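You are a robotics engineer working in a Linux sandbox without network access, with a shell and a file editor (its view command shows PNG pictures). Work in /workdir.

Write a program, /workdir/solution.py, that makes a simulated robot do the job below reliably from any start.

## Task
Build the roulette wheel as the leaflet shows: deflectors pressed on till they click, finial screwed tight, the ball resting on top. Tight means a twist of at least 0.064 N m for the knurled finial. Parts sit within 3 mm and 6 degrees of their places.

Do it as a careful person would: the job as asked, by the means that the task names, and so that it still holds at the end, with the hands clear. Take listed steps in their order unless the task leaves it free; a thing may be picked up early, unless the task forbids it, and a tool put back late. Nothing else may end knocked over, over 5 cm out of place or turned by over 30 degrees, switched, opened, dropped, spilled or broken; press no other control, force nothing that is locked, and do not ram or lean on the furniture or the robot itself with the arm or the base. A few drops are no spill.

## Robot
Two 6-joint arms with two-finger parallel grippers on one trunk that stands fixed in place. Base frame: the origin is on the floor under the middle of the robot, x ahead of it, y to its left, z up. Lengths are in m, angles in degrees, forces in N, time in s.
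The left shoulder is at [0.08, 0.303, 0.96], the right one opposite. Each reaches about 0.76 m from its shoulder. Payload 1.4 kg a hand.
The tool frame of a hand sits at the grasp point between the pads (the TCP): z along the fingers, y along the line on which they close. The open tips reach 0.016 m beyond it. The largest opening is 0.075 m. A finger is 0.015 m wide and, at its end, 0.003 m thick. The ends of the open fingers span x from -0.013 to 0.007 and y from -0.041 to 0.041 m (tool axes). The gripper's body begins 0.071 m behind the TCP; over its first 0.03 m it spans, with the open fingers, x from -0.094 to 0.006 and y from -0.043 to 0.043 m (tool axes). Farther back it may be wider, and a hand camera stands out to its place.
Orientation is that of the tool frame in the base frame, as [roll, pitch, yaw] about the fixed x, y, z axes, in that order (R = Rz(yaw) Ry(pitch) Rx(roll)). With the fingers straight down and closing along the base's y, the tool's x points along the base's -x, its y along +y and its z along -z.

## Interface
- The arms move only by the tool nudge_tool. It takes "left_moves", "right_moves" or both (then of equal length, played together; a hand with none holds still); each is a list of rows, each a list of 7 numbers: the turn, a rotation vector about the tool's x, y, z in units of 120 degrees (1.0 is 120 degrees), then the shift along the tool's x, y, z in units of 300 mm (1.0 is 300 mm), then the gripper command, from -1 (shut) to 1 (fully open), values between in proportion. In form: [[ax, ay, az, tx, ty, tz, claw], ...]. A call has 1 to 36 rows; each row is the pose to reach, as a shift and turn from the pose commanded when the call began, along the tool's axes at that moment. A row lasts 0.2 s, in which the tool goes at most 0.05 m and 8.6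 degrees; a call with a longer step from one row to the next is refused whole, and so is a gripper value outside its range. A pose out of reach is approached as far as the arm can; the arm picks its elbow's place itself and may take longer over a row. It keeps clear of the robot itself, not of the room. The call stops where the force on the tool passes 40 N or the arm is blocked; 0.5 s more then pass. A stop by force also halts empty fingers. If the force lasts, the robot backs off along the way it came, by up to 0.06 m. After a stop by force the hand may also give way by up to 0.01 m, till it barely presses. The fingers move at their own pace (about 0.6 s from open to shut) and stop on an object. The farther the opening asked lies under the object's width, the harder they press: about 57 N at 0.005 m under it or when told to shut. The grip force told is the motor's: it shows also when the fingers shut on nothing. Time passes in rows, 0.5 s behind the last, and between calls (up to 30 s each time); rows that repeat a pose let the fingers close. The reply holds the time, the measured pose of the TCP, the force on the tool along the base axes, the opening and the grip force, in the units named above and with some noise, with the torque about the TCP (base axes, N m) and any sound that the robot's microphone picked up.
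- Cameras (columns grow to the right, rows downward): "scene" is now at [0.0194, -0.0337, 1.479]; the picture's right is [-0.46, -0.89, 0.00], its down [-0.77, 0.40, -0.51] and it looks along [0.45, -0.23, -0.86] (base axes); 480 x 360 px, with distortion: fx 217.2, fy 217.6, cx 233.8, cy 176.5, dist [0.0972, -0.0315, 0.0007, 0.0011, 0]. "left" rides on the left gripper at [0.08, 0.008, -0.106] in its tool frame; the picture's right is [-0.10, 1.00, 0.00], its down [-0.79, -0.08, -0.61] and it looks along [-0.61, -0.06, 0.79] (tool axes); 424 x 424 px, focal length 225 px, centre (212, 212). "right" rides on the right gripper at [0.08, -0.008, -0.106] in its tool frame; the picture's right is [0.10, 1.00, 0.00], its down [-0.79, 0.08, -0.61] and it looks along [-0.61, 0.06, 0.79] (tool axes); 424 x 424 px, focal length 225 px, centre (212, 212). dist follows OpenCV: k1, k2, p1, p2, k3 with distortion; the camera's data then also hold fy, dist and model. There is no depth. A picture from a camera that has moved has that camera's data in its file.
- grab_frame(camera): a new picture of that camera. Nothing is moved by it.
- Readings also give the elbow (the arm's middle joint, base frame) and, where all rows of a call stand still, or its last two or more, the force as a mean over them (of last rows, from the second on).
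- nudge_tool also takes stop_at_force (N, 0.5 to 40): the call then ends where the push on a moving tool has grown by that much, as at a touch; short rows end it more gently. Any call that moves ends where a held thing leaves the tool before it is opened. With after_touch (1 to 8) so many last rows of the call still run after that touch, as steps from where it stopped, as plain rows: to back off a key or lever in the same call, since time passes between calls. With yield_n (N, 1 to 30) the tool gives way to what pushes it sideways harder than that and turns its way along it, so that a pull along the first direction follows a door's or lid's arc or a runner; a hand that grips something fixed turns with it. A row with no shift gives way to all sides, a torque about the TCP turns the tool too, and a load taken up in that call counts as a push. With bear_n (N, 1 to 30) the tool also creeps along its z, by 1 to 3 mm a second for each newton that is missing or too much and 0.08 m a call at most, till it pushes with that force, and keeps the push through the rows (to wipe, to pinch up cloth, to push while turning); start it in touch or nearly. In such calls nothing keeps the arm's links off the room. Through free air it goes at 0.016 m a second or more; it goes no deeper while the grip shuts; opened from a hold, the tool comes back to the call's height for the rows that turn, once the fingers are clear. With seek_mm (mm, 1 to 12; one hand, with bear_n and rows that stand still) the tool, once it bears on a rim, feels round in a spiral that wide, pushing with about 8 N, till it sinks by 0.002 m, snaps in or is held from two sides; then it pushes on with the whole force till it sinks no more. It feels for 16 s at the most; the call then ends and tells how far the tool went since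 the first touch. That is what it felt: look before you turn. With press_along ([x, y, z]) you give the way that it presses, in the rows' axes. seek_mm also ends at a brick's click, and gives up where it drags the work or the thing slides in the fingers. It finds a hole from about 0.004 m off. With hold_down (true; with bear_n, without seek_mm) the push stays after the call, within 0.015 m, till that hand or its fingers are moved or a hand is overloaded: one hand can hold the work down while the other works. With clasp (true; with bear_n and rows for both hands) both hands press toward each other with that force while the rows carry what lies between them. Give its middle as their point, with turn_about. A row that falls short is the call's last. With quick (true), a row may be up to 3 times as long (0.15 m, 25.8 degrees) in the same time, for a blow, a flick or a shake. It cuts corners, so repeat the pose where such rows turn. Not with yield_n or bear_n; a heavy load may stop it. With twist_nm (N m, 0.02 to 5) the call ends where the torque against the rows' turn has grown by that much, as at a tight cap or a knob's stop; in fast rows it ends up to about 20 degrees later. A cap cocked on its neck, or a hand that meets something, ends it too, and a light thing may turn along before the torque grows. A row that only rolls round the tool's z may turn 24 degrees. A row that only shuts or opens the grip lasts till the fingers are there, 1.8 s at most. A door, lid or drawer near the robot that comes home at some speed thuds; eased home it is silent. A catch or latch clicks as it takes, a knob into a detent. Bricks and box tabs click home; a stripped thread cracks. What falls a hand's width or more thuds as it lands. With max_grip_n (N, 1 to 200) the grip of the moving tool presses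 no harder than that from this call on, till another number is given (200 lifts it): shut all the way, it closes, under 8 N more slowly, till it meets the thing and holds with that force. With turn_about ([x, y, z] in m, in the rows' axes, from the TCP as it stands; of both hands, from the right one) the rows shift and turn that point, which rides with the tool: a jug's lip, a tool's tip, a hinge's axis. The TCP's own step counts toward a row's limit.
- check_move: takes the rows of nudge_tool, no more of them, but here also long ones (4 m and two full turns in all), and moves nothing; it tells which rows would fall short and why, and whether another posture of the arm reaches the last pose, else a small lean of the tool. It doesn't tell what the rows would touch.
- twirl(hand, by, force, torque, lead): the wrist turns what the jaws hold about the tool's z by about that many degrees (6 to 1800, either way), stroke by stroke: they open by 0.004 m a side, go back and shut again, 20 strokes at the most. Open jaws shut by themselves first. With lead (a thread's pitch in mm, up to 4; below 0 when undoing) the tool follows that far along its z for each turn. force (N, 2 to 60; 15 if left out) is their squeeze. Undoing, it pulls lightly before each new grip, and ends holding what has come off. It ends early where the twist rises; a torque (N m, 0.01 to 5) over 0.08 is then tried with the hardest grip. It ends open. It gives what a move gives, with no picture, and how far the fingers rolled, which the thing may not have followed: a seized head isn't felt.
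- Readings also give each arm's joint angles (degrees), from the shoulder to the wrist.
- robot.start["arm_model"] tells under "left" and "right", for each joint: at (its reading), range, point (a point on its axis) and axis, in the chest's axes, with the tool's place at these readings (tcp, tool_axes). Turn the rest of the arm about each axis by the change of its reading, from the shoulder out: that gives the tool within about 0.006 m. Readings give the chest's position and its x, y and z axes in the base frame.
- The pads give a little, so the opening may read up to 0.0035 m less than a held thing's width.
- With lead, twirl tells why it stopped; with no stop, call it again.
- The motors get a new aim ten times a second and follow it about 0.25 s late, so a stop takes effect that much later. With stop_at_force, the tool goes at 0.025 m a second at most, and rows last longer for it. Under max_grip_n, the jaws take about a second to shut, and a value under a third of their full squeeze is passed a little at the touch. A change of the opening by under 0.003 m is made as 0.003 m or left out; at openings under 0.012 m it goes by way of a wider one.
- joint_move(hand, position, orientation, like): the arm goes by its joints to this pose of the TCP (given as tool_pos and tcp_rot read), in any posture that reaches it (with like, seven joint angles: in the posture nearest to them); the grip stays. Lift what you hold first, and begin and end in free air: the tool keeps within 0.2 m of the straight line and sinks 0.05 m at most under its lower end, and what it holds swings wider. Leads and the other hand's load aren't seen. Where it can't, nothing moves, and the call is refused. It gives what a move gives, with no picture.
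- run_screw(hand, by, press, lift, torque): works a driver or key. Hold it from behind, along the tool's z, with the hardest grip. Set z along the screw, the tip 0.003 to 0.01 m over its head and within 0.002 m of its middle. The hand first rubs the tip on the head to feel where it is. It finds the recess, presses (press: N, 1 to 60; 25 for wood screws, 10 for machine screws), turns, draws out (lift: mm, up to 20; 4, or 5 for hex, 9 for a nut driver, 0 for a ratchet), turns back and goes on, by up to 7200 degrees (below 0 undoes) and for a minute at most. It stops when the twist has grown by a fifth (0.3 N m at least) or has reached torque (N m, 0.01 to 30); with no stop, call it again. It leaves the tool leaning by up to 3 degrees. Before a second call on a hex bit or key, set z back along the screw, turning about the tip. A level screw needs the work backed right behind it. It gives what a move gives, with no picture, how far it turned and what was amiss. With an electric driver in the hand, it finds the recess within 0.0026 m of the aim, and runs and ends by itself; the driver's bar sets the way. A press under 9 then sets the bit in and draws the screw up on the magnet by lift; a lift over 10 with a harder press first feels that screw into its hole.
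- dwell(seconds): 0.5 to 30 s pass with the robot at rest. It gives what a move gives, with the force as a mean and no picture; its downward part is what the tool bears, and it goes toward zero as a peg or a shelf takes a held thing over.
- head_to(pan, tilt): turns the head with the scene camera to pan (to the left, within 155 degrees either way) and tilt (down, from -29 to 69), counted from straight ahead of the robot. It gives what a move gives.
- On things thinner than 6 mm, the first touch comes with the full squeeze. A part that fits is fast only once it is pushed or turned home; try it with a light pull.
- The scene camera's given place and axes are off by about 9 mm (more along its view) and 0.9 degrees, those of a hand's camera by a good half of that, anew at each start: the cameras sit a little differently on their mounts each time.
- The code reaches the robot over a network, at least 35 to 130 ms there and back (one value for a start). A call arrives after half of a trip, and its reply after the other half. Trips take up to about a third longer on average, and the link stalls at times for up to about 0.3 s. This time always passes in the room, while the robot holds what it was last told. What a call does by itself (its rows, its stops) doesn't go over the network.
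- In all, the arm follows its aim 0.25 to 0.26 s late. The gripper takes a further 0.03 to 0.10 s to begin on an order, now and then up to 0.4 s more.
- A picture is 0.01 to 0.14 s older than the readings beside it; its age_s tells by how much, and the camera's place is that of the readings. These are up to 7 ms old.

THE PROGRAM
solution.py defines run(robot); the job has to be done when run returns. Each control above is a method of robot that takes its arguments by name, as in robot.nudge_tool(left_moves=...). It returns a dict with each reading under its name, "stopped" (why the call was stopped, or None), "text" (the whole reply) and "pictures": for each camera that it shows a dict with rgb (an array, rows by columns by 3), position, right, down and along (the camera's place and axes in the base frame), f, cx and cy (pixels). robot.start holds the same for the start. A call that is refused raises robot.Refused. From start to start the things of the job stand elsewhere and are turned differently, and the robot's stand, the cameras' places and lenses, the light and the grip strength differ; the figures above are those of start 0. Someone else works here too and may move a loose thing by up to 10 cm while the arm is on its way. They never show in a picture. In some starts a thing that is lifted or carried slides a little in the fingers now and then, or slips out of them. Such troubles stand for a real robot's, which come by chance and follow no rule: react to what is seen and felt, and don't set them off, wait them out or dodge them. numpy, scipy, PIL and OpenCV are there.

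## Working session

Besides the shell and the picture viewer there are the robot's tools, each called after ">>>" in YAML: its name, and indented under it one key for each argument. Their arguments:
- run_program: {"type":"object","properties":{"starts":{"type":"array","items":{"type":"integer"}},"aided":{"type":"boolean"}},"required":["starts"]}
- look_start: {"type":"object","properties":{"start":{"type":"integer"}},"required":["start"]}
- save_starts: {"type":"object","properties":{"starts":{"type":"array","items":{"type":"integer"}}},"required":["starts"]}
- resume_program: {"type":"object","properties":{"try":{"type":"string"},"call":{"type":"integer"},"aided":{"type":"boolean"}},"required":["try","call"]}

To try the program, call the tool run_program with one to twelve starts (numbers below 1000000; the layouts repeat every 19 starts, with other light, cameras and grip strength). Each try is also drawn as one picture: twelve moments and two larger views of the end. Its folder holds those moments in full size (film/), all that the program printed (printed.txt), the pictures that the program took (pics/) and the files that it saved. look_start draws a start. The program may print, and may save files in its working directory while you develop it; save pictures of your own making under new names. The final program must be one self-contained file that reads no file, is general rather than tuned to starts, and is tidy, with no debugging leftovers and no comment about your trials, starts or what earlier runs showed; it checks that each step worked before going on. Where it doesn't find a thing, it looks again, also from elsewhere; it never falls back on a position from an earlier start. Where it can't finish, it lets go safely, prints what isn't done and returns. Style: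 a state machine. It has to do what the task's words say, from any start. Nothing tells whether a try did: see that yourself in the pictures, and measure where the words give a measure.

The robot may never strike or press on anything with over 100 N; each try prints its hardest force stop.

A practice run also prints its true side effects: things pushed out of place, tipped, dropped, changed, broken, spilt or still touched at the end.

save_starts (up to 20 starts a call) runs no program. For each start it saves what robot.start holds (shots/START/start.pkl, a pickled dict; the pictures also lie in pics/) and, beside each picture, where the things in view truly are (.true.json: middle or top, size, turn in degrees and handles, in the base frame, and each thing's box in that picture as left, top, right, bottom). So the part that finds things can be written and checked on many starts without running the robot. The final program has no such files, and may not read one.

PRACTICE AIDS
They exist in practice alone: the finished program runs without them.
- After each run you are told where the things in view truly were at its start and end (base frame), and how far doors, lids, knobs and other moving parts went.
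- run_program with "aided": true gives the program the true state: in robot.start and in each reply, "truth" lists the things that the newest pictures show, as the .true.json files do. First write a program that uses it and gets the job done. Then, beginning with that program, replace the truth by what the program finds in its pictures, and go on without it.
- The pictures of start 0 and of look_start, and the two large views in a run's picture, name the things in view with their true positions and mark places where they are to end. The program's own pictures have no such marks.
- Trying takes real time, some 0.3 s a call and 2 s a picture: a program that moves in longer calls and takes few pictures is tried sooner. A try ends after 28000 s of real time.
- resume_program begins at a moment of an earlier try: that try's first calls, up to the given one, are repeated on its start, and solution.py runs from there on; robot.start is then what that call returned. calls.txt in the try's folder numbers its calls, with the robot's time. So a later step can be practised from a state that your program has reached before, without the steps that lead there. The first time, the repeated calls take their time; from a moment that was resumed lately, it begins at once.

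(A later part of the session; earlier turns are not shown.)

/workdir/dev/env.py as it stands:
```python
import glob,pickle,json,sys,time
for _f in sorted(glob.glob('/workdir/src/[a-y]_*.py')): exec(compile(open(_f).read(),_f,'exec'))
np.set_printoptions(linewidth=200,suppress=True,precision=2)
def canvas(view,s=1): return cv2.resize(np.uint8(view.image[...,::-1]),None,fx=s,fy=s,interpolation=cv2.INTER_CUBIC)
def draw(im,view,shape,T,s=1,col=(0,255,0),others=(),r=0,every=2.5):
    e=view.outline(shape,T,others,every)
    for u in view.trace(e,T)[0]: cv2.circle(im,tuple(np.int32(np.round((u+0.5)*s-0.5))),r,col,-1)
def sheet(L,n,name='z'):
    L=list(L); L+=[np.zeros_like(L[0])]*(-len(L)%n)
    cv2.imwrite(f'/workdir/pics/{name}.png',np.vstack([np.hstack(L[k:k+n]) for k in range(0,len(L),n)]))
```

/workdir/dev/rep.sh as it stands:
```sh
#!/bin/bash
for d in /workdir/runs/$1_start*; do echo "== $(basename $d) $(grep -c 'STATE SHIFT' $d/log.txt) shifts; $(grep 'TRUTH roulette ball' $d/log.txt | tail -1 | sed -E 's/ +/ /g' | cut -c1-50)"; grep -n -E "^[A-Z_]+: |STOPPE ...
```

>>> run_program:
  starts: [0,4,5,14,16,6]
  aided: true

```text
start 0: the program ran to its end; ended at 1598 s after 900 calls; force stops 0; side effects: none; picture: runs/064_start0/film.png
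truly, at the start (base frame, m): roulette bowl middle [0.434, -0.383, 0.797], turned -90.0 degrees; white spacer middle [0.35, -0.636, 0.741], turned 166.0 degrees; ball bearing middle [0.315, -0.682, 0.74], turned -172.0 degrees; numbered wheel middle [0.505, -0.65, 0.752], turned -94.0 degrees; wooden cone middle [0.319, -0.162, 0.749], turned -94.0 degrees; brass turret middle [0.41, -0.05, 0.747], turned 104.0 degrees; cross handle middle [0.44, -0.15, 0.74], turned 177.0 degrees; red collar middle [0.562, -0.026, 0.738], turned -53.0 degrees; roulette ball middle [0.35, -0.57, 0.753], turned -119.0 degrees; knurled finial middle [0.581, -0.119, 0.747], turned -111.0 degrees; diamond deflector middle [0.468, -0.038, 0.74], turned 63.0 degrees; diamond deflector middle [0.504, 0.044, 0.74], turned 151.0 degrees; ball stand middle [0.35, -0.57, 0.741], turned -119.0 degrees; brown chip carrier middle [0.556, 0.67, 0.87], turned -60.0 degrees
truly, at the end (base frame, m): roulette bowl middle [0.434, -0.383, 0.797], turned -90.0 degrees; numbered wheel middle [0.434, -0.383, 0.782], turned -89.0 degrees; wooden cone middle [0.434, -0.383, 0.789], turned -172.0 degrees; brass turret middle [0.433, -0.383, 0.816], turned 65.0 degrees; cross handle middle [0.433, -0.383, 0.834], turned 180.0 degrees; red collar middle [0.433, -0.383, 0.843], turned -16.0 degrees; roulette ball middle [0.434, -0.383, 0.878], turned -77.0 degrees; knurled finial middle [0.434, -0.383, 0.86], turned -136.0 degrees; diamond deflector middle [0.434, -0.487, 0.79], turned -91.0 degrees; diamond deflector middle [0.538, -0.382, 0.79], turned -90.0 degrees; diamond deflector middle [0.33, -0.384, 0.79], turned -89.0 degrees; diamond deflector middle [0.433, -0.279, 0.79], turned -89.0 degrees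; ball stand middle [0.348, -0.57, 0.741], turned -119.0 degrees
left [] cpu 290

start 4: the program ran to its end; ended at 1662 s after 867 calls; force stops 0; side effects: none; picture: runs/064_start4/film.png
truly, at the start (base frame, m): roulette bowl middle [0.363, -0.339, 0.797], turned -93.0 degrees; white spacer middle [0.286, -0.638, 0.741], turned -160.0 degrees; ball bearing middle [0.267, -0.579, 0.74], turned -45.0 degrees; numbered wheel middle [0.463, -0.694, 0.752], turned -60.0 degrees; wooden cone middle [0.464, -0.06, 0.749], turned -73.0 degrees; brass turret middle [0.315, -0.086, 0.747], turned -178.0 degrees; cross handle middle [0.594, -0.045, 0.74], turned 119.0 degrees; red collar middle [0.44, 0.036, 0.738], turned -97.0 degrees; roulette ball middle [0.295, -0.522, 0.753], turned -90.0 degrees; knurled finial middle [0.497, -0.157, 0.747], turned -26.0 degrees; diamond deflector middle [0.39, 0.034, 0.74], turned -121.0 degrees; diamond deflector middle [0.365, -0.117, 0.74], turned -111.0 degrees; diamond deflector middle [0.353, 0.169, 0.74], turned 51.0 degrees; diamond deflector middle [0.406, 0.092, 0.74], turned 135.0 degrees; ball stand middle [0.295, -0.522, 0.741], turned -90.0 degrees; brown chip carrier middle [0.506, 0.72, 0.87], turned -60.0 degrees
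truly, at the end (base frame, m): roulette bowl middle [0.363, -0.339, 0.797], turned -93.0 degrees; numbered wheel middle [0.363, -0.339, 0.782], turned -92.0 degrees; wooden cone middle [0.363, -0.339, 0.789], turned -157.0 degrees; brass turret middle [0.363, -0.339, 0.816], turned 88.0 degrees; cross handle middle [0.363, -0.339, 0.834], turned 4.0 degrees; roulette ball middle [0.295, -0.522, 0.753], turned -90.0 degrees; knurled finial middle [0.266, -0.14, 0.748], turned 84.0 degrees; diamond deflector middle [0.358, -0.443, 0.79], turned 85.0 degrees; diamond deflector middle [0.368, -0.235, 0.79], turned -94.0 degrees; diamond deflector middle [0.259, -0.334, 0.79], turned -92.0 degrees; diamond deflector middle [0.467, -0.343, 0.79], turned -94.0 degrees; ball stand middle [0.295, -0.522, 0.741], turned -90.0 degrees
left ['cross', 'collar', 'finial', 'ball'] cpu 415

start 5: the program ran to its end; ended at 1623 s after 815 calls; force stops 0; side effects: none; picture: runs/064_start5/film.png
truly, at the start (base frame, m): roulette bowl middle [0.373, -0.337, 0.797], turned -87.0 degrees; white spacer middle [0.316, -0.609, 0.741], turned 71.0 degrees; ball bearing middle [0.261, -0.614, 0.74], turned 134.0 degrees; numbered wheel middle [0.497, -0.67, 0.752], turned -27.0 degrees; wooden cone middle [0.412, -0.03, 0.749], turned 90.0 degrees; brass turret middle [0.321, -0.115, 0.747], turned 167.0 degrees; cross handle middle [0.449, 0.101, 0.74], turned 134.0 degrees; red collar middle [0.434, -0.157, 0.738], turned 50.0 degrees; roulette ball middle [0.325, -0.521, 0.753], turned -89.0 degrees; knurled finial middle [0.56, 0.004, 0.747], turned 81.0 degrees; diamond deflector middle [0.564, -0.089, 0.74], turned -168.0 degrees; diamond deflector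 middle [0.558, -0.189, 0.74], turned -37.0 degrees; diamond deflector middle [0.617, -0.031, 0.74], turned 94.0 degrees; diamond deflector middle [0.558, -0.128, 0.74], turned 0.0 degrees; ball stand middle [0.325, -0.521, 0.741], turned -89.0 degrees; brown chip carrier middle [0.506, 0.72, 0.87], turned -60.0 degrees
truly, at the end (base frame, m): roulette bowl middle [0.373, -0.337, 0.797], turned -87.0 degrees; white spacer middle [0.316, -0.609, 0.741], turned 71.0 degrees; ball bearing middle [0.261, -0.614, 0.74], turned 134.0 degrees; numbered wheel middle [0.497, -0.67, 0.752], turned -27.0 degrees; wooden cone middle [0.412, -0.03, 0.749], turned 90.0 degrees; brass turret middle [0.388, -0.562, 0.747], turned 76.0 degrees; cross handle middle [0.447, 0.104, 0.74], turned 126.0 degrees; red collar middle [0.592, -0.116, 0.744], turned -143.0 degrees; roulette ball middle [0.325, -0.521, 0.753], turned -89.0 degrees; knurled finial middle [0.33, -0.145, 0.748], turned 139.0 degrees; diamond deflector middle [0.367, -0.233, 0.79], turned -86.0 degrees; diamond deflector middle [0.615, -0.143, 0.741], turned 83.0 degrees; diamond deflector middle [0.477, -0.332, 0.79], turned 93.0 degrees; diamond deflector middle [0.378, -0.441, 0.79], turned -86.0 degrees; ball stand middle [0.325, -0.521, 0.741], turned -89.0 degrees
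left ['deflector', 'spacer', 'bearing', 'wheel', 'cone', 'turret', 'cross', 'collar', 'finial', 'ball'] cpu 360

start 14: the program ran to its end; ended at 1443 s after 823 calls; force stops 0; side effects: none; picture: runs/064_start14/film.png
truly, at the start (base frame, m): roulette bowl middle [0.429, -0.329, 0.797], turned -89.0 degrees; white spacer middle [0.322, -0.518, 0.741], turned -84.0 degrees; ball bearing middle [0.32, -0.571, 0.74], turned 11.0 degrees; numbered wheel middle [0.447, -0.64, 0.752], turned -86.0 degrees; wooden cone middle [0.323, -0.11, 0.749], turned -94.0 degrees; brass turret middle [0.424, -0.037, 0.747], turned 173.0 degrees; cross handle middle [0.481, -0.122, 0.74], turned -85.0 degrees; red collar middle [0.619, -0.002, 0.738], turned -117.0 degrees; roulette ball middle [0.39, -0.507, 0.753], turned -84.0 degrees; knurled finial middle [0.59, -0.119, 0.747], turned 151.0 degrees; diamond deflector middle [0.534, 0.012, 0.74], turned -28.0 degrees; diamond deflector middle [0.408, -0.116, 0.74], turned -78.0 degrees; diamond deflector middle [0.391, 0.066, 0.74], turned -87.0 degrees; diamond deflector middle [0.432, 0.038, 0.74], turned -79.0 degrees; ball stand middle [0.39, -0.507, 0.741], turned -84.0 degrees
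truly, at the end (base frame, m): roulette bowl middle [0.429, -0.329, 0.797], turned -89.0 degrees; numbered wheel middle [0.429, -0.33, 0.782], turned -89.0 degrees; wooden cone middle [0.429, -0.329, 0.789], turned -161.0 degrees; brass turret middle [0.429, -0.329, 0.816], turned 134.0 degrees; cross handle middle [0.429, -0.33, 0.834], turned -89.0 degrees; red collar middle [0.429, -0.329, 0.843], turned 118.0 degrees; roulette ball middle [0.429, -0.329, 0.878], turned -53.0 degrees; knurled finial middle [0.429, -0.329, 0.86], turned 125.0 degrees; diamond deflector middle [0.533, -0.327, 0.79], turned -90.0 degrees; diamond deflector middle [0.431, -0.433, 0.79], turned 89.0 degrees; diamond deflector middle [0.325, -0.332, 0.79], turned 90.0 degrees; ball stand middle [0.389, -0.507, 0.741], turned -84.0 degrees
left [] cpu 307

start 16: the program ran to its end; ended at 1488 s after 878 calls; force stops 0; side effects: none; picture: runs/064_start16/film.png
truly, at the start (base frame, m): roulette bowl middle [0.425, -0.33, 0.797], turned -90.0 degrees; white spacer middle [0.404, -0.558, 0.741], turned -102.0 degrees; ball bearing middle [0.307, -0.555, 0.74], turned 15.0 degrees; numbered wheel middle [0.523, -0.651, 0.752], turned -177.0 degrees; wooden cone middle [0.354, -0.079, 0.749], turned 74.0 degrees; brass turret middle [0.517, -0.058, 0.747], turned -99.0 degrees; cross handle middle [0.5, -0.132, 0.74], turned 1.0 degrees; red collar middle [0.597, 0.054, 0.738], turned 17.0 degrees; roulette ball middle [0.358, -0.542, 0.753], turned -88.0 degrees; knurled finial middle [0.402, 0.087, 0.747], turned 21.0 degrees; diamond deflector middle [0.606, -0.123, 0.74], turned -157.0 degrees; diamond deflector middle [0.484, -0.001, 0.74],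 turned -90.0 degrees; diamond deflector middle [0.576, -0.077, 0.74], turned -151.0 degrees; diamond deflector middle [0.483, 0.035, 0.74], turned 179.0 degrees; ball stand middle [0.358, -0.542, 0.741], turned -88.0 degrees; price card middle [0.578, 0.675, 0.96], turned -62.0 degrees
truly, at the end (base frame, m): roulette bowl middle [0.425, -0.33, 0.797], turned -90.0 degrees; numbered wheel middle [0.425, -0.33, 0.782], turned -90.0 degrees; wooden cone middle [0.425, -0.33, 0.789], turned 23.0 degrees; brass turret middle [0.425, -0.33, 0.816], turned 142.0 degrees; cross handle middle [0.425, -0.33, 0.834], turned 0.0 degrees; red collar middle [0.425, -0.33, 0.843], turned -82.0 degrees; knurled finial middle [0.425, -0.33, 0.86], turned 72.0 degrees; diamond deflector middle [0.529, -0.33, 0.79], turned 90.0 degrees; diamond deflector middle [0.425, -0.434, 0.79], turned 91.0 degrees; diamond deflector middle [0.321, -0.33, 0.79], turned 91.0 degrees; diamond deflector middle [0.425, -0.226, 0.79], turned -90.0 degrees; ball stand middle [0.359, -0.542, 0.741], turned -88.0 degrees
left [] cpu 247

start 6: the program ran to its end; ended at 1952 s after 1083 calls; force stops 0; side effects: none; picture: runs/064_start6/film.png
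truly, at the start (base frame, m): roulette bowl middle [0.498, 0.032, 0.797], turned -45.0 degrees; white spacer middle [0.548, -0.156, 0.741], turned -107.0 degrees; ball bearing middle [0.607, -0.227, 0.74], turned 77.0 degrees; numbered wheel middle [0.738, -0.073, 0.752], turned -43.0 degrees; wooden cone middle [0.317, 0.171, 0.749], turned 38.0 degrees; brass turret middle [0.245, 0.106, 0.747], turned 91.0 degrees; cross handle middle [0.441, 0.263, 0.74], turned -38.0 degrees; red collar middle [0.39, 0.316, 0.738], turned 74.0 degrees; knurled finial middle [0.452, 0.38, 0.747], turned 109.0 degrees; diamond deflector middle [0.312, 0.377, 0.74], turned 73.0 degrees; diamond deflector middle [0.542, 0.225, 0.74], turned 100.0 degrees; diamond deflector middle [0.238, 0.391, 0.74], turned 163.0 degrees; diamond deflector middle [0.27, 0.288, 0.74], turned -15.0 degrees
truly, at the end (base frame, m): roulette bowl middle [0.498, 0.032, 0.797], turned -45.0 degrees; numbered wheel middle [0.498, 0.032, 0.782], turned -46.0 degrees; wooden cone middle [0.498, 0.032, 0.789], turned 82.0 degrees; brass turret middle [0.498, 0.032, 0.816], turned 133.0 degrees; cross handle middle [0.498, 0.032, 0.834], turned -47.0 degrees; red collar middle [0.499, 0.032, 0.843], turned 79.0 degrees; knurled finial middle [0.498, 0.032, 0.86], turned 66.0 degrees; diamond deflector middle [0.425, 0.106, 0.79], turned -44.0 degrees; diamond deflector middle [0.425, -0.041, 0.79], turned 135.0 degrees; diamond deflector middle [0.572, -0.041, 0.79], turned 135.0 degrees; diamond deflector middle [0.572, 0.106, 0.79], turned -45.0 degrees
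left [] cpu 257
```

```bash
cd /workdir && dev/rep.sh 064; grep -H SCR runs/064_start*/log.txt | cut -c1-150
```

```text
== 064_start0 0 shifts;  TRUTH roulette ball [ 0. 0. 143.] yaw 13.0 tilt 4
== 064_start14 0 shifts;  TRUTH roulette ball [ 0. 0. 143.] yaw 36.0 tilt 2
145:   STOPPED stopped in row 6 (right hand): the held thing left the tool; the commanded pose  call 78
== 064_start16 0 shifts;  TRUTH roulette ball [ 0. 0. 143.] yaw 52.0 tilt 1
377:FIT: something is in the way of the right hand
== 064_start4 0 shifts; 
467:The finial is not where it seemed to be.
869:FIT: the bowl is not where it was
883:VERIFY: the cross is not at its seat
== 064_start5 0 shifts; 
473:PICK: the collar slipped out of the fingers
559:The deflector is not where it seemed to be.
779:PICK: the deflector does not show under the hand
797:PICK: the fingers did not close on the deflector
816:PICK: the fingers did not close on the deflector
835:PICK: the fingers did not close on the deflector
840:The deflector is not where it seemed to be.
863:The deflector is not where it seemed to be.
955:PICK: the fingers did not close on the deflector
973:PICK: the fingers did not close on the deflector
993:PICK: the fingers did not close on the deflector
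1011:PICK: the fingers did not close on the deflector
1016:The deflector is not where it seemed to be.
1110:PICK: the fingers did not close on the deflector
== 064_start6 0 shifts;  TRUTH roulette ball [ 0. 0. 143.] yaw 1.0 tilt 16
622:PICK: the fingers did not close on the wheel
700:VERIFY: the wheel is not at its seat
760:The turret is not where it seemed to be.
runs/064_start0/log.txt:SCR wooden cone [0.436, -0.14, 0.76] -133.0 0
runs/064_start0/log.txt:SCR cross handle [0.44, -0.15, 0.74] 177.0 0
runs/064_start0/log.txt:SCR red collar [0.459, -0.031, 0.744] -28.0 43
runs/064_start0/log.txt:SCR diamond deflector [0.468, -0.038, 0.74] 63.0 0
runs/064_start0/log.txt:SCR diamond deflector [0.649, -0.068, 0.74] 177.0 0
runs/064_start0/log.txt:SCR diamond deflector [0.504, 0.044, 0.74] 151.0 0
runs/064_start0/log.txt:SCR fresh
runs/064_start14/log.txt:SCR trouble the cone slipped out of the fingers
runs/064_start14/log.txt:SCR red collar [0.436, 0.028, 0.744] -126.0 44
runs/064_start14/log.txt:SCR diamond deflector [0.534, 0.012, 0.74] -28.0 0
runs/064_start14/log.txt:SCR diamond deflector [0.391, 0.066, 0.74] -87.0 0
runs/064_start14/log.txt:SCR diamond deflector [0.432, 0.038, 0.74] -79.0 0
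runs/064_start14/log.txt:SCR fresh
runs/064_start16/log.txt:SCR wooden cone [0.492, -0.135, 0.76] 44.0 0
runs/064_start16/log.txt:SCR cross handle [0.5, -0.132, 0.74] 2.0 0
runs/064_start16/log.txt:SCR red collar [0.48, 0.047, 0.744] 20.0 41
runs/064_start16/log.txt:SCR diamond deflector [0.606, -0.123, 0.74] -157.0 0
runs/064_start16/log.txt:SCR diamond deflector [0.484, -0.001, 0.74] -90.0 0
runs/064_start16/log.txt:SCR diamond deflector [0.576, -0.077, 0.74] -151.0 0
runs/064_start16/log.txt:SCR diamond deflector [0.483, 0.035, 0.74] 179.0 0
runs/064_start16/log.txt:SCR fresh
runs/064_start4/log.txt:SCR cross handle [0.594, -0.045, 0.74] 119.0 0
runs/064_start4/log.txt:SCR red collar [0.567, -0.044, 0.743] -100.0 32
runs/064_start4/log.txt:SCR knurled finial [0.353, -0.123, 0.75] 30.0 37
runs/064_start4/log.txt:SCR diamond deflector [0.39, 0.034, 0.74] -121.0 0
runs/064_start4/log.txt:SCR diamond deflector [0.373, -0.118, 0.74] -94.0 0
runs/064_start4/log.txt:SCR diamond deflector [0.353, 0.169, 0.74] 51.0 0
runs/064_start4/log.txt:SCR diamond deflector [0.406, 0.092, 0.74] 135.0 0
runs/064_start4/log.txt:SCR wooden cone [0.378, 0.012, 0.757] -63.0 10
runs/064_start4/log.txt:SCR diamond deflector [0.39, 0.034, 0.74] -121.0 0
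runs/064_start4/log.txt:SCR diamond deflector [0.373, -0.118, 0.74] -94.0 0
runs/064_start4/log.txt:SCR diamond deflector [0.353, 0.169, 0.74] 51.0 0
runs/064_start4/log.txt:SCR diamond deflector [0.406, 0.092, 0.74] 135.0 0
runs/064_start4/log.txt:SCR fresh
runs/064_start5/log.txt:SCR cross handle [0.449, 0.101, 0.74] 133.0 0
runs/064_start5/log.txt:SCR knurled finial [0.459, 0.075, 0.75] 84.0 39
runs/064_start5/log.txt:SCR red collar [0.551, -0.199, 0.743] -55.0 37
runs/064_start5/log.txt:SCR diamond deflector [0.564, -0.089, 0.74] -168.0 0
runs/064_start5/log.txt:SCR diamond deflector [0.558, -0.189, 0.74] -37.0 0
runs/064_start5/log.txt:SCR diamond deflector [0.617, -0.031, 0.74] 94.0 0
runs/064_start5/log.txt:SCR diamond deflector [0.558, -0.128, 0.74] 0.0 0
runs/064_start5/log.txt:SCR brass turret [0.546, -0.13, 0.754] 113.0 29
runs/064_start5/log.txt:SCR diamond deflector [0.564, -0.089, 0.74] -168.0 0
runs/064_start5/log.txt:SCR diamond deflector [0.558, -0.189, 0.74] -37.0 0
runs/064_start5/log.txt:SCR diamond deflector [0.617, -0.031, 0.74] 94.0 0
runs/064_start5/log.txt:SCR diamond deflector [0.559, -0.129, 0.74] 0.0 0
runs/064_start5/log.txt:SCR fresh
runs/064_start6/log.txt:SCR wooden cone [0.439, 0.252, 0.76] 99.0 0
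runs/064_start6/log.txt:SCR cross handle [0.441, 0.263, 0.74] -38.0 0
runs/064_start6/log.txt:SCR red collar [0.324, 0.375, 0.744] 98.0 41
runs/064_start6/log.txt:SCR diamond deflector [0.312, 0.377, 0.74] 73.0 0
runs/064_start6/log.txt:SCR diamond deflector [0.238, 0.391, 0.74] 163.0 0
runs/064_start6/log.txt:SCR diamond deflector [0.27, 0.288, 0.74] -15.0 0
runs/064_start6/log.txt:SCR fresh
```

```bash
cd /workdir && sed -n 825,935p runs/064_start4/log.txt | cut -c1-150
```

```text
aligned 68.00 [-0.24 -0.08  0.96  0.15 -0.14  0.08] #654
held 1.02 138 [-0.13  0.02 -0.    0.14  0.27 -0.05] #655
see bowl 1.46 147 1.65 [ 0.16 -0.71  0.07 -0.11 -0.05 -0.03] #655
held 1.01 137 [-0.28 -0.08  0.01  0.13  0.1  -0.04] #658
see bowl 1.46 149 2.68 [-0.94  0.53 -0.24  0.01  0.05  0.08] #658
dab 0 [-2.23  0.07 47.5 ] [0. 0. 0.] [-2.6  1.1 -1.8] #658
rests [-2.23  0.07 47.5 ] #658
held 1.01 137 [-0.25 -0.05  0.01  0.15  0.15 -0.05] #659
see bowl 1.50 144 0.47 [-0.17  0.13  0.15 -0.03 -0.04  0.01] #659
wriggle 38.00 [ 0.4  -0.21 38.66] [ 0.6 -1.1  0.2] #667
lower 23.66 [ 0.39 -0.33 24.21] [-0.9  0.3 -0.2] snap None #668
lower 9.21 [ 0.62 -0.79 10.02] [ 2.7  0.6 -1.1] snap None #669
lower -4.00 [ 0.55 -0.73  0.11] [ 1.3 -0.6  2.5] snap None #670
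STATE VERIFY 5 1230.60 cpu 345 #673
see bowl 1.49 152 0.77 [ 0.09 -0.54  0.26 -0.07 -0.1  -0.03] #674
height turret 0.89 -1.00 #674
  TRUTH brass turret [ 0.  0. 81.] yaw 181.0 tilt 0
STATE CHOOSE 4 1230.60 cpu 345 #674
carry cross 2.68 right 29.00 seat [0.   0.   0.09] #674
STATE INSPECT 4 1230.60 cpu 349 #674
see cross 0.37 184 3.20 [ 0.6   1.1  -2.07  0.26 -0.22 -0.01] #677
STATE CHOOSE 4 1238.90 cpu 349 #677
carry cross 2.69 right 29.00 seat [0.   0.   0.09] #677
STATE PICK 4 1238.90 cpu 353 #677
see cross 0.44 236 1.23 [-0.3   0.25 -0.28  0.17 -0.04 -0.31] #680
settled [-0.17 -0.05 -1.86 -0.1   0.55  0.15] #681
see cross 0.42 216 3.84 [-0.2   0.26 -0.17 -0.29  0.36  0.37] #682
settled [ 0.17 -0.78  1.    0.01 -0.   -0.11] #683
see cross 0.31 217 3.12 [-0.41 -0.16 -0.91 -0.22  0.3   0.08] #684
settled [ 0.07 -0.22 -0.25 -0.04  0.03  0.  ] #685
see cross 0.27 208 8.47 [ 0.46  0.63  0.88 -0.02  0.15 -0.05] #686
gripped 20.90 54.70 [-0.01  1.16 -0.75 -0.25  0.21  0.02] #687
STATE FIT 4 1253.70 cpu 354 #688
held 0.69 156 [-0.51  0.21 -0.24 -0.12  0.09 -0.17] #692
see bowl 1.41 125 0.73 [-0.11  0.2  -0.35 -0.08  0.05  0.05] #692
aligned 43.00 [-0.62  0.04 -0.95  0.22  0.22 -0.21] #693
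held 0.62 156 [-0.57  0.26 -0.23 -0.32  0.08 -0.05] #694
see bowl 1.48 116 1.63 [-0.04 -0.18  0.4  -0.13  0.03  0.03] #694
held 0.56 154 [-0.55  0.22 -0.16 -0.23 -0.21  0.2 ] #700
see bowl 1.48 122 5.29 [-0.92 -0.15  0.34 -0.18  0.18  0.07] #700
dab 0 [-1.87  0.36 23.96] [ 0.  0. -0.] [-1.7 -0.6 -0.4] #700
rests [-1.87  0.36 23.96] #700
held 0.58 155 [-0.52  0.24 -0.16 -0.28 -0.16  0.14] #701
see bowl 1.43 125 35.80 [ 1.27  0.29  1.67 -0.12 -0.24  0.06] #701
FIT: the bowl is not where it was
STATE RECOVER 4 1273.10 cpu 356 #704
STATE CHOOSE 4 1273.90 cpu 356 #705
STATE FIND_BOWL 4 1273.90 cpu 356 #705
see bowl 1.05 215 3.12 [12.41 19.03 -0.05 -0.17  0.1  -1.76] #710
STATE CHOOSE 4 1280.70 cpu 356 #710
STATE VERIFY 4 1280.70 cpu 356 #710
see bowl 1.27 172 0.29 [ 0.03 -0.01  0.02 -0.09  0.02 -0.  ] #711
height cross 0.28 1.50 #711
see bowl 1.22 162 0.63 [-0.35 -0.5   0.36 -0.07 -0.05 -0.11] #713
height cross 0.28 3.00 #713
see bowl 1.44 161 1.41 [-0.01  0.68 -0.15 -0.09 -0.1   0.18] #715
height cross 0.30 1.50 #715
  TRUTH cross handle [ 0.  0. 99.] yaw 97.0 tilt 0
VERIFY: the cross is not at its seat
STATE RECOVER 4 1288.20 cpu 357 #715
STATE CHOOSE 4 1289.30 cpu 357 #716
STATE SEARCH 4 1289.30 cpu 357 #716
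STATE CHOOSE 4 1289.30 cpu 357 #716
STATE SEARCH 4 1289.30 cpu 361 #716
STATE SURVEY 4 1289.30 cpu 361 #716
scan right [ 0.43 -0.58  0.74] 906 #718
scan right [ 0.43 -0.1   0.74] 751 #720
scan right [ 0.27 -0.14  0.74] 651 #722
see bowl 1.16 72 6.57 [ 1.22 -0.32 -0.56  0.11  0.38 -0.13] #726
see ball 1.57 20 1.08 [-1.05 -0.93  3.21  0.56  0.17  0.03] #726
scan right [ 0.27 -0.56  0.74] 550 #726
scan right [ 0.59 -0.6   0.74] 461 #728
scan right [ 0.57 -0.04  0.74] 373 #730
see leaflet 1.58 166 16.90 [-1.96  5.24  0.6   0.38  0.1   0.19] #732
scan right [ 0.57 -0.34  0.74] 351 #732
scan left [0.29 0.12 0.74] 266 #735
scan right [ 0.29 -0.8   0.74] 179 #738
see bowl 1.22 154 0.71 [-0.22 -0.91 -0.12 -0.16  0.08 -0.05] #740
see ball 1.53 11 0.06 [-2.43  1.98  4.14  0.22  0.02  0.  ] #740
scan right [ 0.21 -0.32  0.74] 179 #740
see bowl 1.16 148 1.30 [ 0.25  1.06  0.65  0.19 -0.03  0.06] #742
see ball 1.37 10 0.17 [ 2.   -2.91 -4.25  0.07 -0.64 -0.02] #742
scan right [ 0.19 -0.38  0.74] 179 #742
see bowl 1.14 170 0.79 [-0.03 -0.97  0.24 -0.18 -0.02 -0.05] #744
scan right [ 0.19 -0.26  0.74] 179 #744
see bowl 1.16 95 1.07 [-0.19 -0.05 -0.17  0.08  0.21 -0.04] #746
see ball 0.00 0 1.98 [ 4.08 -2.31 -4.55  0.77 -0.38  2.52] #746
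scan right [ 0.21 -0.46  0.74] 159 #746
see leaflet 0.85 144 9.91 [-2.65  1.57  1.55 -0.08 -0.22 -0.15] #748
scan right [ 0.53 -0.78  0.74] 145 #748
see bowl 1.15 169 0.96 [-0.86  0.64 -0.45  0.09  0.12 -0.12] #750
scan right [ 0.21 -0.2   0.74] 145 #750
scan right [ 0.67 -0.7   0.74] 145 #752
see bowl 1.31 82 1.77 [ 0.44 -0.13 -0.57 -0.22 -0.09  0.04] #754
see ball 1.58 22 0.77 [-1.2   0.58  3.61 -0.1  -0.38 -0.06] #754
scan right [ 0.33 -0.52  0.74] 141 #754
scan right [ 0.31 -0.08  0.74] 130 #757
see leaflet 1.59 218 32.28 [-3.84 -0.08  3.74 -0.13  0.22 -0.19] #759
scan right [ 0.51 -0.28  0.74] 129 #759
scan right [ 0.59 -0.28  0.74] 127 #761
scan left [0.49 0.1  0.74] 109 #764
see bowl 1.42 59 1.79 [-0.02 -1.03 -0.88 -0.09  0.04 -0.04] #767
scan right [ 0.51 -0.4   0.74] 108 #767
scan right [ 0.71 -0.64  0.74] 106 #769
see finial 0.40 62 1.51 [  1.04 -13.04  -8.7   -1.96   0.59   0.51] #735
see finial 0.30 101 6.65 [-2.1   6.42 -3.56 -1.86 -3.22 -0.93] #757
see finial 0.14 103 7.81 [-5.75  3.85 10.49 -2.48  0.33  0.47] #722
see finial 0.17 64 3.06 [ 0.59  8.31 -4.78  2.84  1.    0.03] #750
try finial [ 0.27 -0.15  0.75] 22.40 [False, False, False] #769
close 0.69 #772
see finial 0.62 128 0.01 [ 0.01 -0.15 -0.07 -0.   -0.13 -0.38] #772
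```

```bash
cd /workdir && sed -n '440,480p;545,562p;760,870p' runs/064_start5/log.txt | cut -c1-150
```

```text
see finial 0.65 140 11.21 [-4.68  1.74  2.95 -0.51  1.17 -1.72] #313
settled [ 0.14 -0.72  1.21  0.09 -0.38  0.15] #314
nudged finial #315
see finial 0.66 155 6.59 [ 2.66  7.41  2.63  0.45 -0.13  0.52] #315
settled [ 0.19  0.39 -0.81 -0.03  0.12  0.03] #317
see finial 0.61 116 11.02 [-0.48 -3.87 -0.67 -0.27  0.11  1.28] #318
settled [-0.22 -0.64 -0.2   0.07  0.05 -0.07] #321
see finial 0.62 146 3.64 [-1.42 -1.52  0.17  0.77  0.01 -0.09] #322
gripped 25.20 53.10 [-0.39 -0.7  -0.16  0.23  0.23 -0.05] #323
STATE SET_DOWN 13 717.80 cpu 229 #324
held 0.37 90 [ 1.29 -0.05  0.36  0.03 -0.33  0.23] #325
down [ 0.69 -0.86  4.19 -0.3   0.1   0.15] [-1.9  2.4  2.3] #330
STATE CHOOSE 13 717.80 cpu 229 #333
STATE SEARCH 13 717.80 cpu 229 #333
STATE CHOOSE 13 717.80 cpu 229 #333
carry collar 2.34 right -11.00 table [ 0.38 -0.15  0.73] #333
STATE INSPECT 13 717.80 cpu 242 #333
see collar 1.19 66 2.54 [-2.76 -0.26  6.05  0.55  0.38  0.34] #336
see deflector 0.48 82 3.61 [-1.68 -0.15  1.99  0.81 -0.51 -0.13] #336
see deflector 0.25 45 0.36 [ 1.68  2.14 -2.15 -0.06  0.03  0.1 ] #336
see deflector 0.39 73 1.11 [-0.35 -0.58  0.62  0.65  0.83 -0.86] #336
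see deflector 0.51 66 1.11 [ 0.71  0.44 -1.32 -0.47 -0.34  0.65] #336
STATE CHOOSE 13 776.90 cpu 243 #336
carry collar 2.48 right -19.00 table [ 0.38 -0.1   0.73] #336
STATE PICK 13 776.90 cpu 251 #336
see collar 1.09 67 1.67 [-0.75  1.38  1.86 -0.41 -0.82 -0.17] #339
settled [ 0.01  1.32  1.68 -0.01 -0.3  -0.22] #340
see collar 1.03 71 4.64 [ 0.35 -0.36 -1.81 -1.04 -1.97 -0.42] #341
settled [-0.62 -0.35  0.12  0.15 -0.09 -0.14] #342
see collar 1.01 82 4.22 [ 0.26  0.21 -0.08 -1.27 -1.97 -0.68] #343
settled [ 0.1  -0.6   1.13 -0.24  0.08 -0.01] #347
see collar 1.01 82 6.30 [ 0.22  0.35 -0.52 -1.36 -2.21 -0.61] #348
gripped 18.00 53.30 [-0.29 -4.15  2.21  0.47 -0.95  0.16] #349
PICK: the collar slipped out of the fingers
STATE RECOVER 13 800.30 cpu 252 #350
STATE CHOOSE 13 803.50 cpu 252 #351
STATE SEARCH 13 803.50 cpu 252 #351
see cone 1.30 107 0.68 [ 0.24  0.45 -0.6   0.13 -0.35 -0.  ] #353
see deflector 0.39 46 1.01 [-2.83 -1.54  3.84 -0.03 -0.31  0.73] #353
see deflector 0.14 42 0.29 [ 0.62  0.21 -0.71  0.33  0.05  0.34] #353
see deflector 0.31 49 1.67 [-2.79 -2.26  3.78  0.58  0.78 -1.33] #353
see collar 0.51 39 0.19 [-0.95 -0.65  1.77 -0.    0.32  0.07] #371
see cone 1.20 146 1.05 [ 0.7   0.44  1.13  0.03 -0.16  0.  ] #373
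see cross 0.32 115 1.39 [-1.29  2.65 -0.96 -0.26  0.17 -0.13] #373
see deflector 0.56 57 4.24 [-1.69 -1.38  2.55  0.24 -0.27 -0.86] #373
see deflector 0.30 53 2.25 [-1.1  -3.51  3.31  0.17  0.34 -1.24] #373
see deflector -0.02 104 0.01 [-0.04 -0.02  0.09  0.03  0.01 -0.02] #373
close 0.46 #373
see collar 0.56 44 3.21 [ 3.84 -0.74 -1.63 -0.51 -0.8  -0.52] #373
STATE CHOOSE 13 837.60 cpu 263 #373
carry deflector 1.39 right 13.00 seat [0.1  0.   0.05] #373
STATE INSPECT 13 837.60 cpu 264 #373
see deflector -0.01 86 0.81 [ 0.89 -0.08  1.15  0.02 -0.1  -0.15] #375
see deflector 0.00 88 2.37 [-1.32 -1.24 -1.46 -0.05  0.16 -0.09] #377
see deflector -0.03 95 0.07 [ 0.11  0.33  0.33  0.   -0.03 -0.01] #379
The deflector is not where it seemed to be.
STATE CHOOSE 13 849.60 cpu 265 #379
STATE SEARCH 13 849.60 cpu 265 #379
see deflector 0.48 66 2.52 [-0.97 -0.92  2.57 -0.29  0.2   2.28] #381
see deflector 0.38 35 0.22 [ 1.96  3.49 -2.34  0.4  -0.65 -1.1 ] #519
see deflector 0.15 90 10.89 [ 2.14  0.47 -6.72 -0.39  0.81 -8.13] #539
see deflector 0.05 39 5.59 [-2.66  0.22  5.21 -1.06 -0.36  3.94] #523
see deflector -0.01 22 6.22 [-10.92 -10.14  10.41  -0.26  -0.56   0.6 ] #533
try deflector [ 0.6  -0.13  0.74] 0.00 [False, False, False] #546
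close 0.20 #549
see deflector 0.25 88 10.60 [ 6.47  2.39 -7.62 -0.39  0.83 -4.91] #549
found deflector [ 0.61 -0.13  0.74] 0.00 #549
STATE CHOOSE 10 1144.20 cpu 298 #549
carry deflector 3.76 right 25.00 seat [-0.   -0.1   0.05] #549
STATE INSPECT 10 1144.20 cpu 299 #549
see deflector 0.17 88 6.80 [ 3.78  0.93 -6.73  0.25  1.09 -0.96] #551
see deflector 0.18 82 9.50 [-3.    4.63 -5.15 -0.56  0.05  0.47] #553
nudged deflector #555
see deflector 0.28 80 21.84 [  9.79 -10.89  -6.92  -1.1    0.14  -8.1 ] #555
STATE CHOOSE 10 1153.20 cpu 299 #555
carry deflector 5.05 right 45.00 table [ 0.3  -0.72  0.73] #555
STATE PICK 10 1153.20 cpu 301 #555
see deflector 0.13 97 4.80 [-3.21  2.6   2.15  0.55 -0.03 -0.34] #558
PICK: the deflector does not show under the hand
STATE RECOVER 10 1158.70 cpu 301 #558
STATE CHOOSE 10 1162.20 cpu 301 #559
carry deflector inf None None table None #559
STATE INSPECT 10 1162.20 cpu 301 #559
nudged deflector #561
see deflector 0.27 92 4.59 [-4.41  6.07  3.35 -0.45  0.23 -2.3 ] #561
STATE CHOOSE 10 1164.20 cpu 301 #561
carry deflector 5.70 right 29.00 table [ 0.48 -0.51  0.73] #561
STATE PICK 10 1164.20 cpu 303 #561
see deflector 0.27 96 9.00 [ 1.93 -2.83 -1.4  -0.1   1.98  2.01] #564
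settled [-0.03 -0.    1.48 -0.09 -0.54 -0.28] #565
see deflector 0.19 106 7.95 [ 2.87 -0.63 -0.56  0.12  1.94  0.74] #566
settled [ 1.24 -0.53  1.49 -0.02 -0.05  0.18] #568
see deflector 0.22 113 2.96 [ 1.72  0.64 -0.19  0.14  0.63  0.23] #569
settled [-0.44 -0.02 -0.26 -0.15  0.13  0.35] #572
see deflector 0.15 115 5.31 [-0.3  -0.96  1.01  0.11 -0.25  0.58] #573
gripped 6.00 53.10 [ 5.74 -1.49  6.79 -0.02  0.55  0.19] #574
PICK: the fingers did not close on the deflector
STATE RECOVER 10 1178.70 cpu 304 #575
STATE CHOOSE 10 1184.50 cpu 304 #576
carry deflector inf None None table None #576
STATE INSPECT 10 1184.50 cpu 304 #576
nudged deflector #578
see deflector 0.29 90 7.39 [-3.32  5.25  0.48  0.99 -0.27 -4.99] #578
STATE CHOOSE 10 1189.70 cpu 304 #578
carry deflector 6.33 right 29.00 seat [-0.   -0.1   0.05] #578
STATE PICK 10 1189.70 cpu 306 #578
see deflector 0.36 107 6.60 [-4.11 -0.65  3.87  1.36 -0.42 -1.38] #581
settled [-0.48  0.56 -0.15 -0.06  0.01  0.2 ] #582
nudged deflector #583
see deflector 0.36 115 13.32 [-7.39 -3.8   6.66  0.89 -0.42  0.56] #583
settled [ 0.08 -0.39  1.09  0.15 -0.25  0.01] #585
see deflector 0.31 115 8.95 [-4.45 -1.91  4.15  0.68  0.1   0.99] #586
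settled [-0.04  0.73 -0.23  0.06 -0.07  0.  ] #591
see deflector 0.26 115 3.46 [-2.6  -1.65  2.16  0.06  0.16  0.41] #592
gripped 6.30 52.70 [ 0.44 -0.22 -1.21 -0.39  0.38 -0.12] #593
PICK: the fingers did not close on the deflector
STATE RECOVER 10 1204.80 cpu 307 #594
STATE CHOOSE 10 1208.60 cpu 307 #595
carry deflector inf None None table None #595
STATE INSPECT 10 1208.60 cpu 307 #595
see deflector 0.16 92 12.18 [ 0.41  3.66  5.13 -0.32 -0.69 -0.88] #597
see deflector 0.28 85 11.74 [ 4.79  1.46  3.48  0.1  -1.34  1.53] #599
see cross 0.34 101 9.52 [-4.95  7.34 -1.7  -0.43  0.39 -0.22] #599
STATE CHOOSE 10 1213.30 cpu 307 #599
carry deflector 6.43 right 33.00 table [ 0.48 -0.1   0.73] #599
STATE PICK 10 1213.30 cpu 309 #599
see deflector 0.20 94 10.24 [ 1.63 -0.89  3.9  -0.69 -0.66 -1.03] #602
settled [ 0.89  0.18  3.07  0.28 -0.15  0.02] #603
see deflector 0.23 108 2.19 [-0.11 -1.09  1.04 -0.99 -0.62 -0.14] #604
settled [-1.11 -0.21 -0.99  0.46  0.37  0.03] #605
see deflector 0.21 115 2.31 [-0.82 -1.89  0.37 -0.36 -0.18 -0.23] #606
settled [ 0.54  0.26 -0.3   0.06 -0.03 -0.02] #608
see deflector 0.25 115 4.54 [ 0.06 -0.97  0.5  -1.24 -0.58  0.51] #609
gripped 6.30 53.00 [-0.56 -0.53 -0.89  0.18  0.35 -0.03] #610
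PICK: the fingers did not close on the deflector
STATE RECOVER 10 1226.20 cpu 310 #611
STATE CHOOSE 10 1230.00 cpu 310 #612
carry deflector inf None None table None #612
STATE INSPECT 10 1230.00 cpu 310 #612
The deflector is not where it seemed to be.
STATE CHOOSE 10 1230.00 cpu 310 #612
STATE SEARCH 10 1230.00 cpu 310 #612
see cone 1.28 117 0.55 [-0.3   0.11  0.44  0.14 -0.18  0.04] #614
see cross 0.54 96 2.62 [ 0.64  0.13  0.84  0.18 -0.88 -0.  ] #614
scan right [ 0.56 -0.11  0.74] 26 #614
scan right [ 0.6  -0.03  0.74] 13 #616
see cone 1.26 160 1.00 [ 0.05 -0.54 -0.49  0.35  0.02 -0.04] #618
see finial 0.21 81 8.50 [ 9.74 -0.37  3.62  1.48 -1.55 -0.16] #618
see cross 0.53 111 1.84 [ 0.63  5.46 -2.87  0.01 -0.24  0.05] #618
scan right [ 0.48 -0.21  0.74] 3 #618
see deflector 0.43 42 0.15 [-0.04  0.02  0.44  0.18  0.56 -0.27] #614
see deflector 0.22 52 17.17 [ 5.4  -5.75 -8.2  -0.47  0.1  -9.27] #616
try deflector [ 0.61 -0.12  0.74] 0.00 [False] #618
close 0.26 #620
see deflector 0.40 85 1.09 [ 0.72  0.24  2.84  0.   -0.36 -0.25] #620
found deflector [ 0.61 -0.13  0.74] 0.00 #620
STATE CHOOSE 10 1242.90 cpu 312 #620
carry deflector 3.91 right 29.00 seat [-0.   -0.1   0.05] #620
STATE INSPECT 10 1242.90 cpu 313 #620
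see deflector 0.14 90 8.19 [ 3.55  4.3   1.87  0.25 -0.66 -1.13] #622
see deflector 0.02 85 14.66 [ 1.6   9.39 -2.61  0.   -1.2   2.58] #624
see deflector 0.08 80 7.67 [ 7.64  0.08 -2.96 -0.38 -0.17 -1.69] #626
The deflector is not where it seemed to be.
STATE CHOOSE 10 1252.20 cpu 314 #626
STATE SEARCH 10 1252.20 cpu 314 #626
see cone 1.28 80 0.99 [ 0.08 -0.23  0.8  -0.24 -0.2   0.02] #628
scan right [ 0.57 -0.11  0.74] 20 #628
scan right [ 0.61 -0.03  0.74] 9 #630
STATE CHOOSE 10 1257.10 cpu 314 #630
STATE SEARCH 10 1257.10 cpu 315 #630
```

```bash
cd /workdir && cat dev/ov.py | head -40; python3 dev/ov.py 064_start4 90 700 701 711 713 715 && cp pics/z.png pics/z4.png; python3 dev/ov.py 064_start5 70 336 348 549 551 573 620 && cp pics/z.png pics/z5.png
```

```text
"""ov.py run size call[:name][@] ... : overlay sheet; red prior, green found; size>0 zooms on the thing (half width px)"""
exec(open('/workdir/dev/env.py').read())
import os
r=sys.argv[1]; d=sorted(glob.glob(f'/workdir/runs/*_start{r}'))[-1] if r.isdigit() else f'/workdir/runs/{r}'
start,log,marks=pickle.load(open(d+'/log.pkl','rb'))
if os.path.exists(d+'/marks.pkl'): marks=pickle.load(open(d+'/marks.pkl','rb'))
half=int(sys.argv[2]); L=[]; S=400
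for a in sys.argv[3:]:
    bare=a.endswith('@'); a=a.rstrip('@'); n,_,name=a.partition(':'); n=int(n)
    while log[n-1][0]!='grab_frame': n-=1
    p=list(log[n-1][2]['pictures'].values())[0]; M=[m for m in marks or [] if m[0]==n and name in m[1]]
    c=np.array([212.,212]); h=212
    if half:
        h=half; c=np.array([218.,180])
        if M:
            v=View(p['rgb'],M[0][2],p['f'],(p['cx']-.5,p['cy']-.5)); sh=BOWL if M[0][1]=='bowl' else KINDS[M[0][1]].shape
            if M[0][1]!='bowl': c=v.project(apply(M[0][4],sh.centre[None]))[0]
    s=S/2/h; A=np.array([[-s,0,S/2+s*c[0]],[0,-s,S/2+s*c[1]]])
    im=cv2.warpAffine(np.uint8(255*(p['rgb'][...,::-1]/255)**0.8),A,(S,S),flags=cv2.INTER_CUBIC)
    for m in [] if bare else M:
        v=View(p['rgb'],m[2],p['f'],(p['cx']-.5,p['cy']-.5)); sh=BOWL if m[1]=='bowl' else KINDS[m[1]].shape
        for T,col in ((m[3],(0,0,255)),(m[4],(0,255,0))):
            for u in v.trace(v.outline(sh,T),T)[0]@A[:,:2].T+A[:,2]: cv2.circle(im,tuple(np.int32(np.round(u))),1 if s>2 else 0,col,-1)
    cv2.putText(im,f'{n} '+' '.join(f'{m[1][:4]}{m[5]:.2f}' for m in M),(3,15),0,0.5,(0,255,255)); L.append(im)
sheet(L,min(4,len(L)))
```

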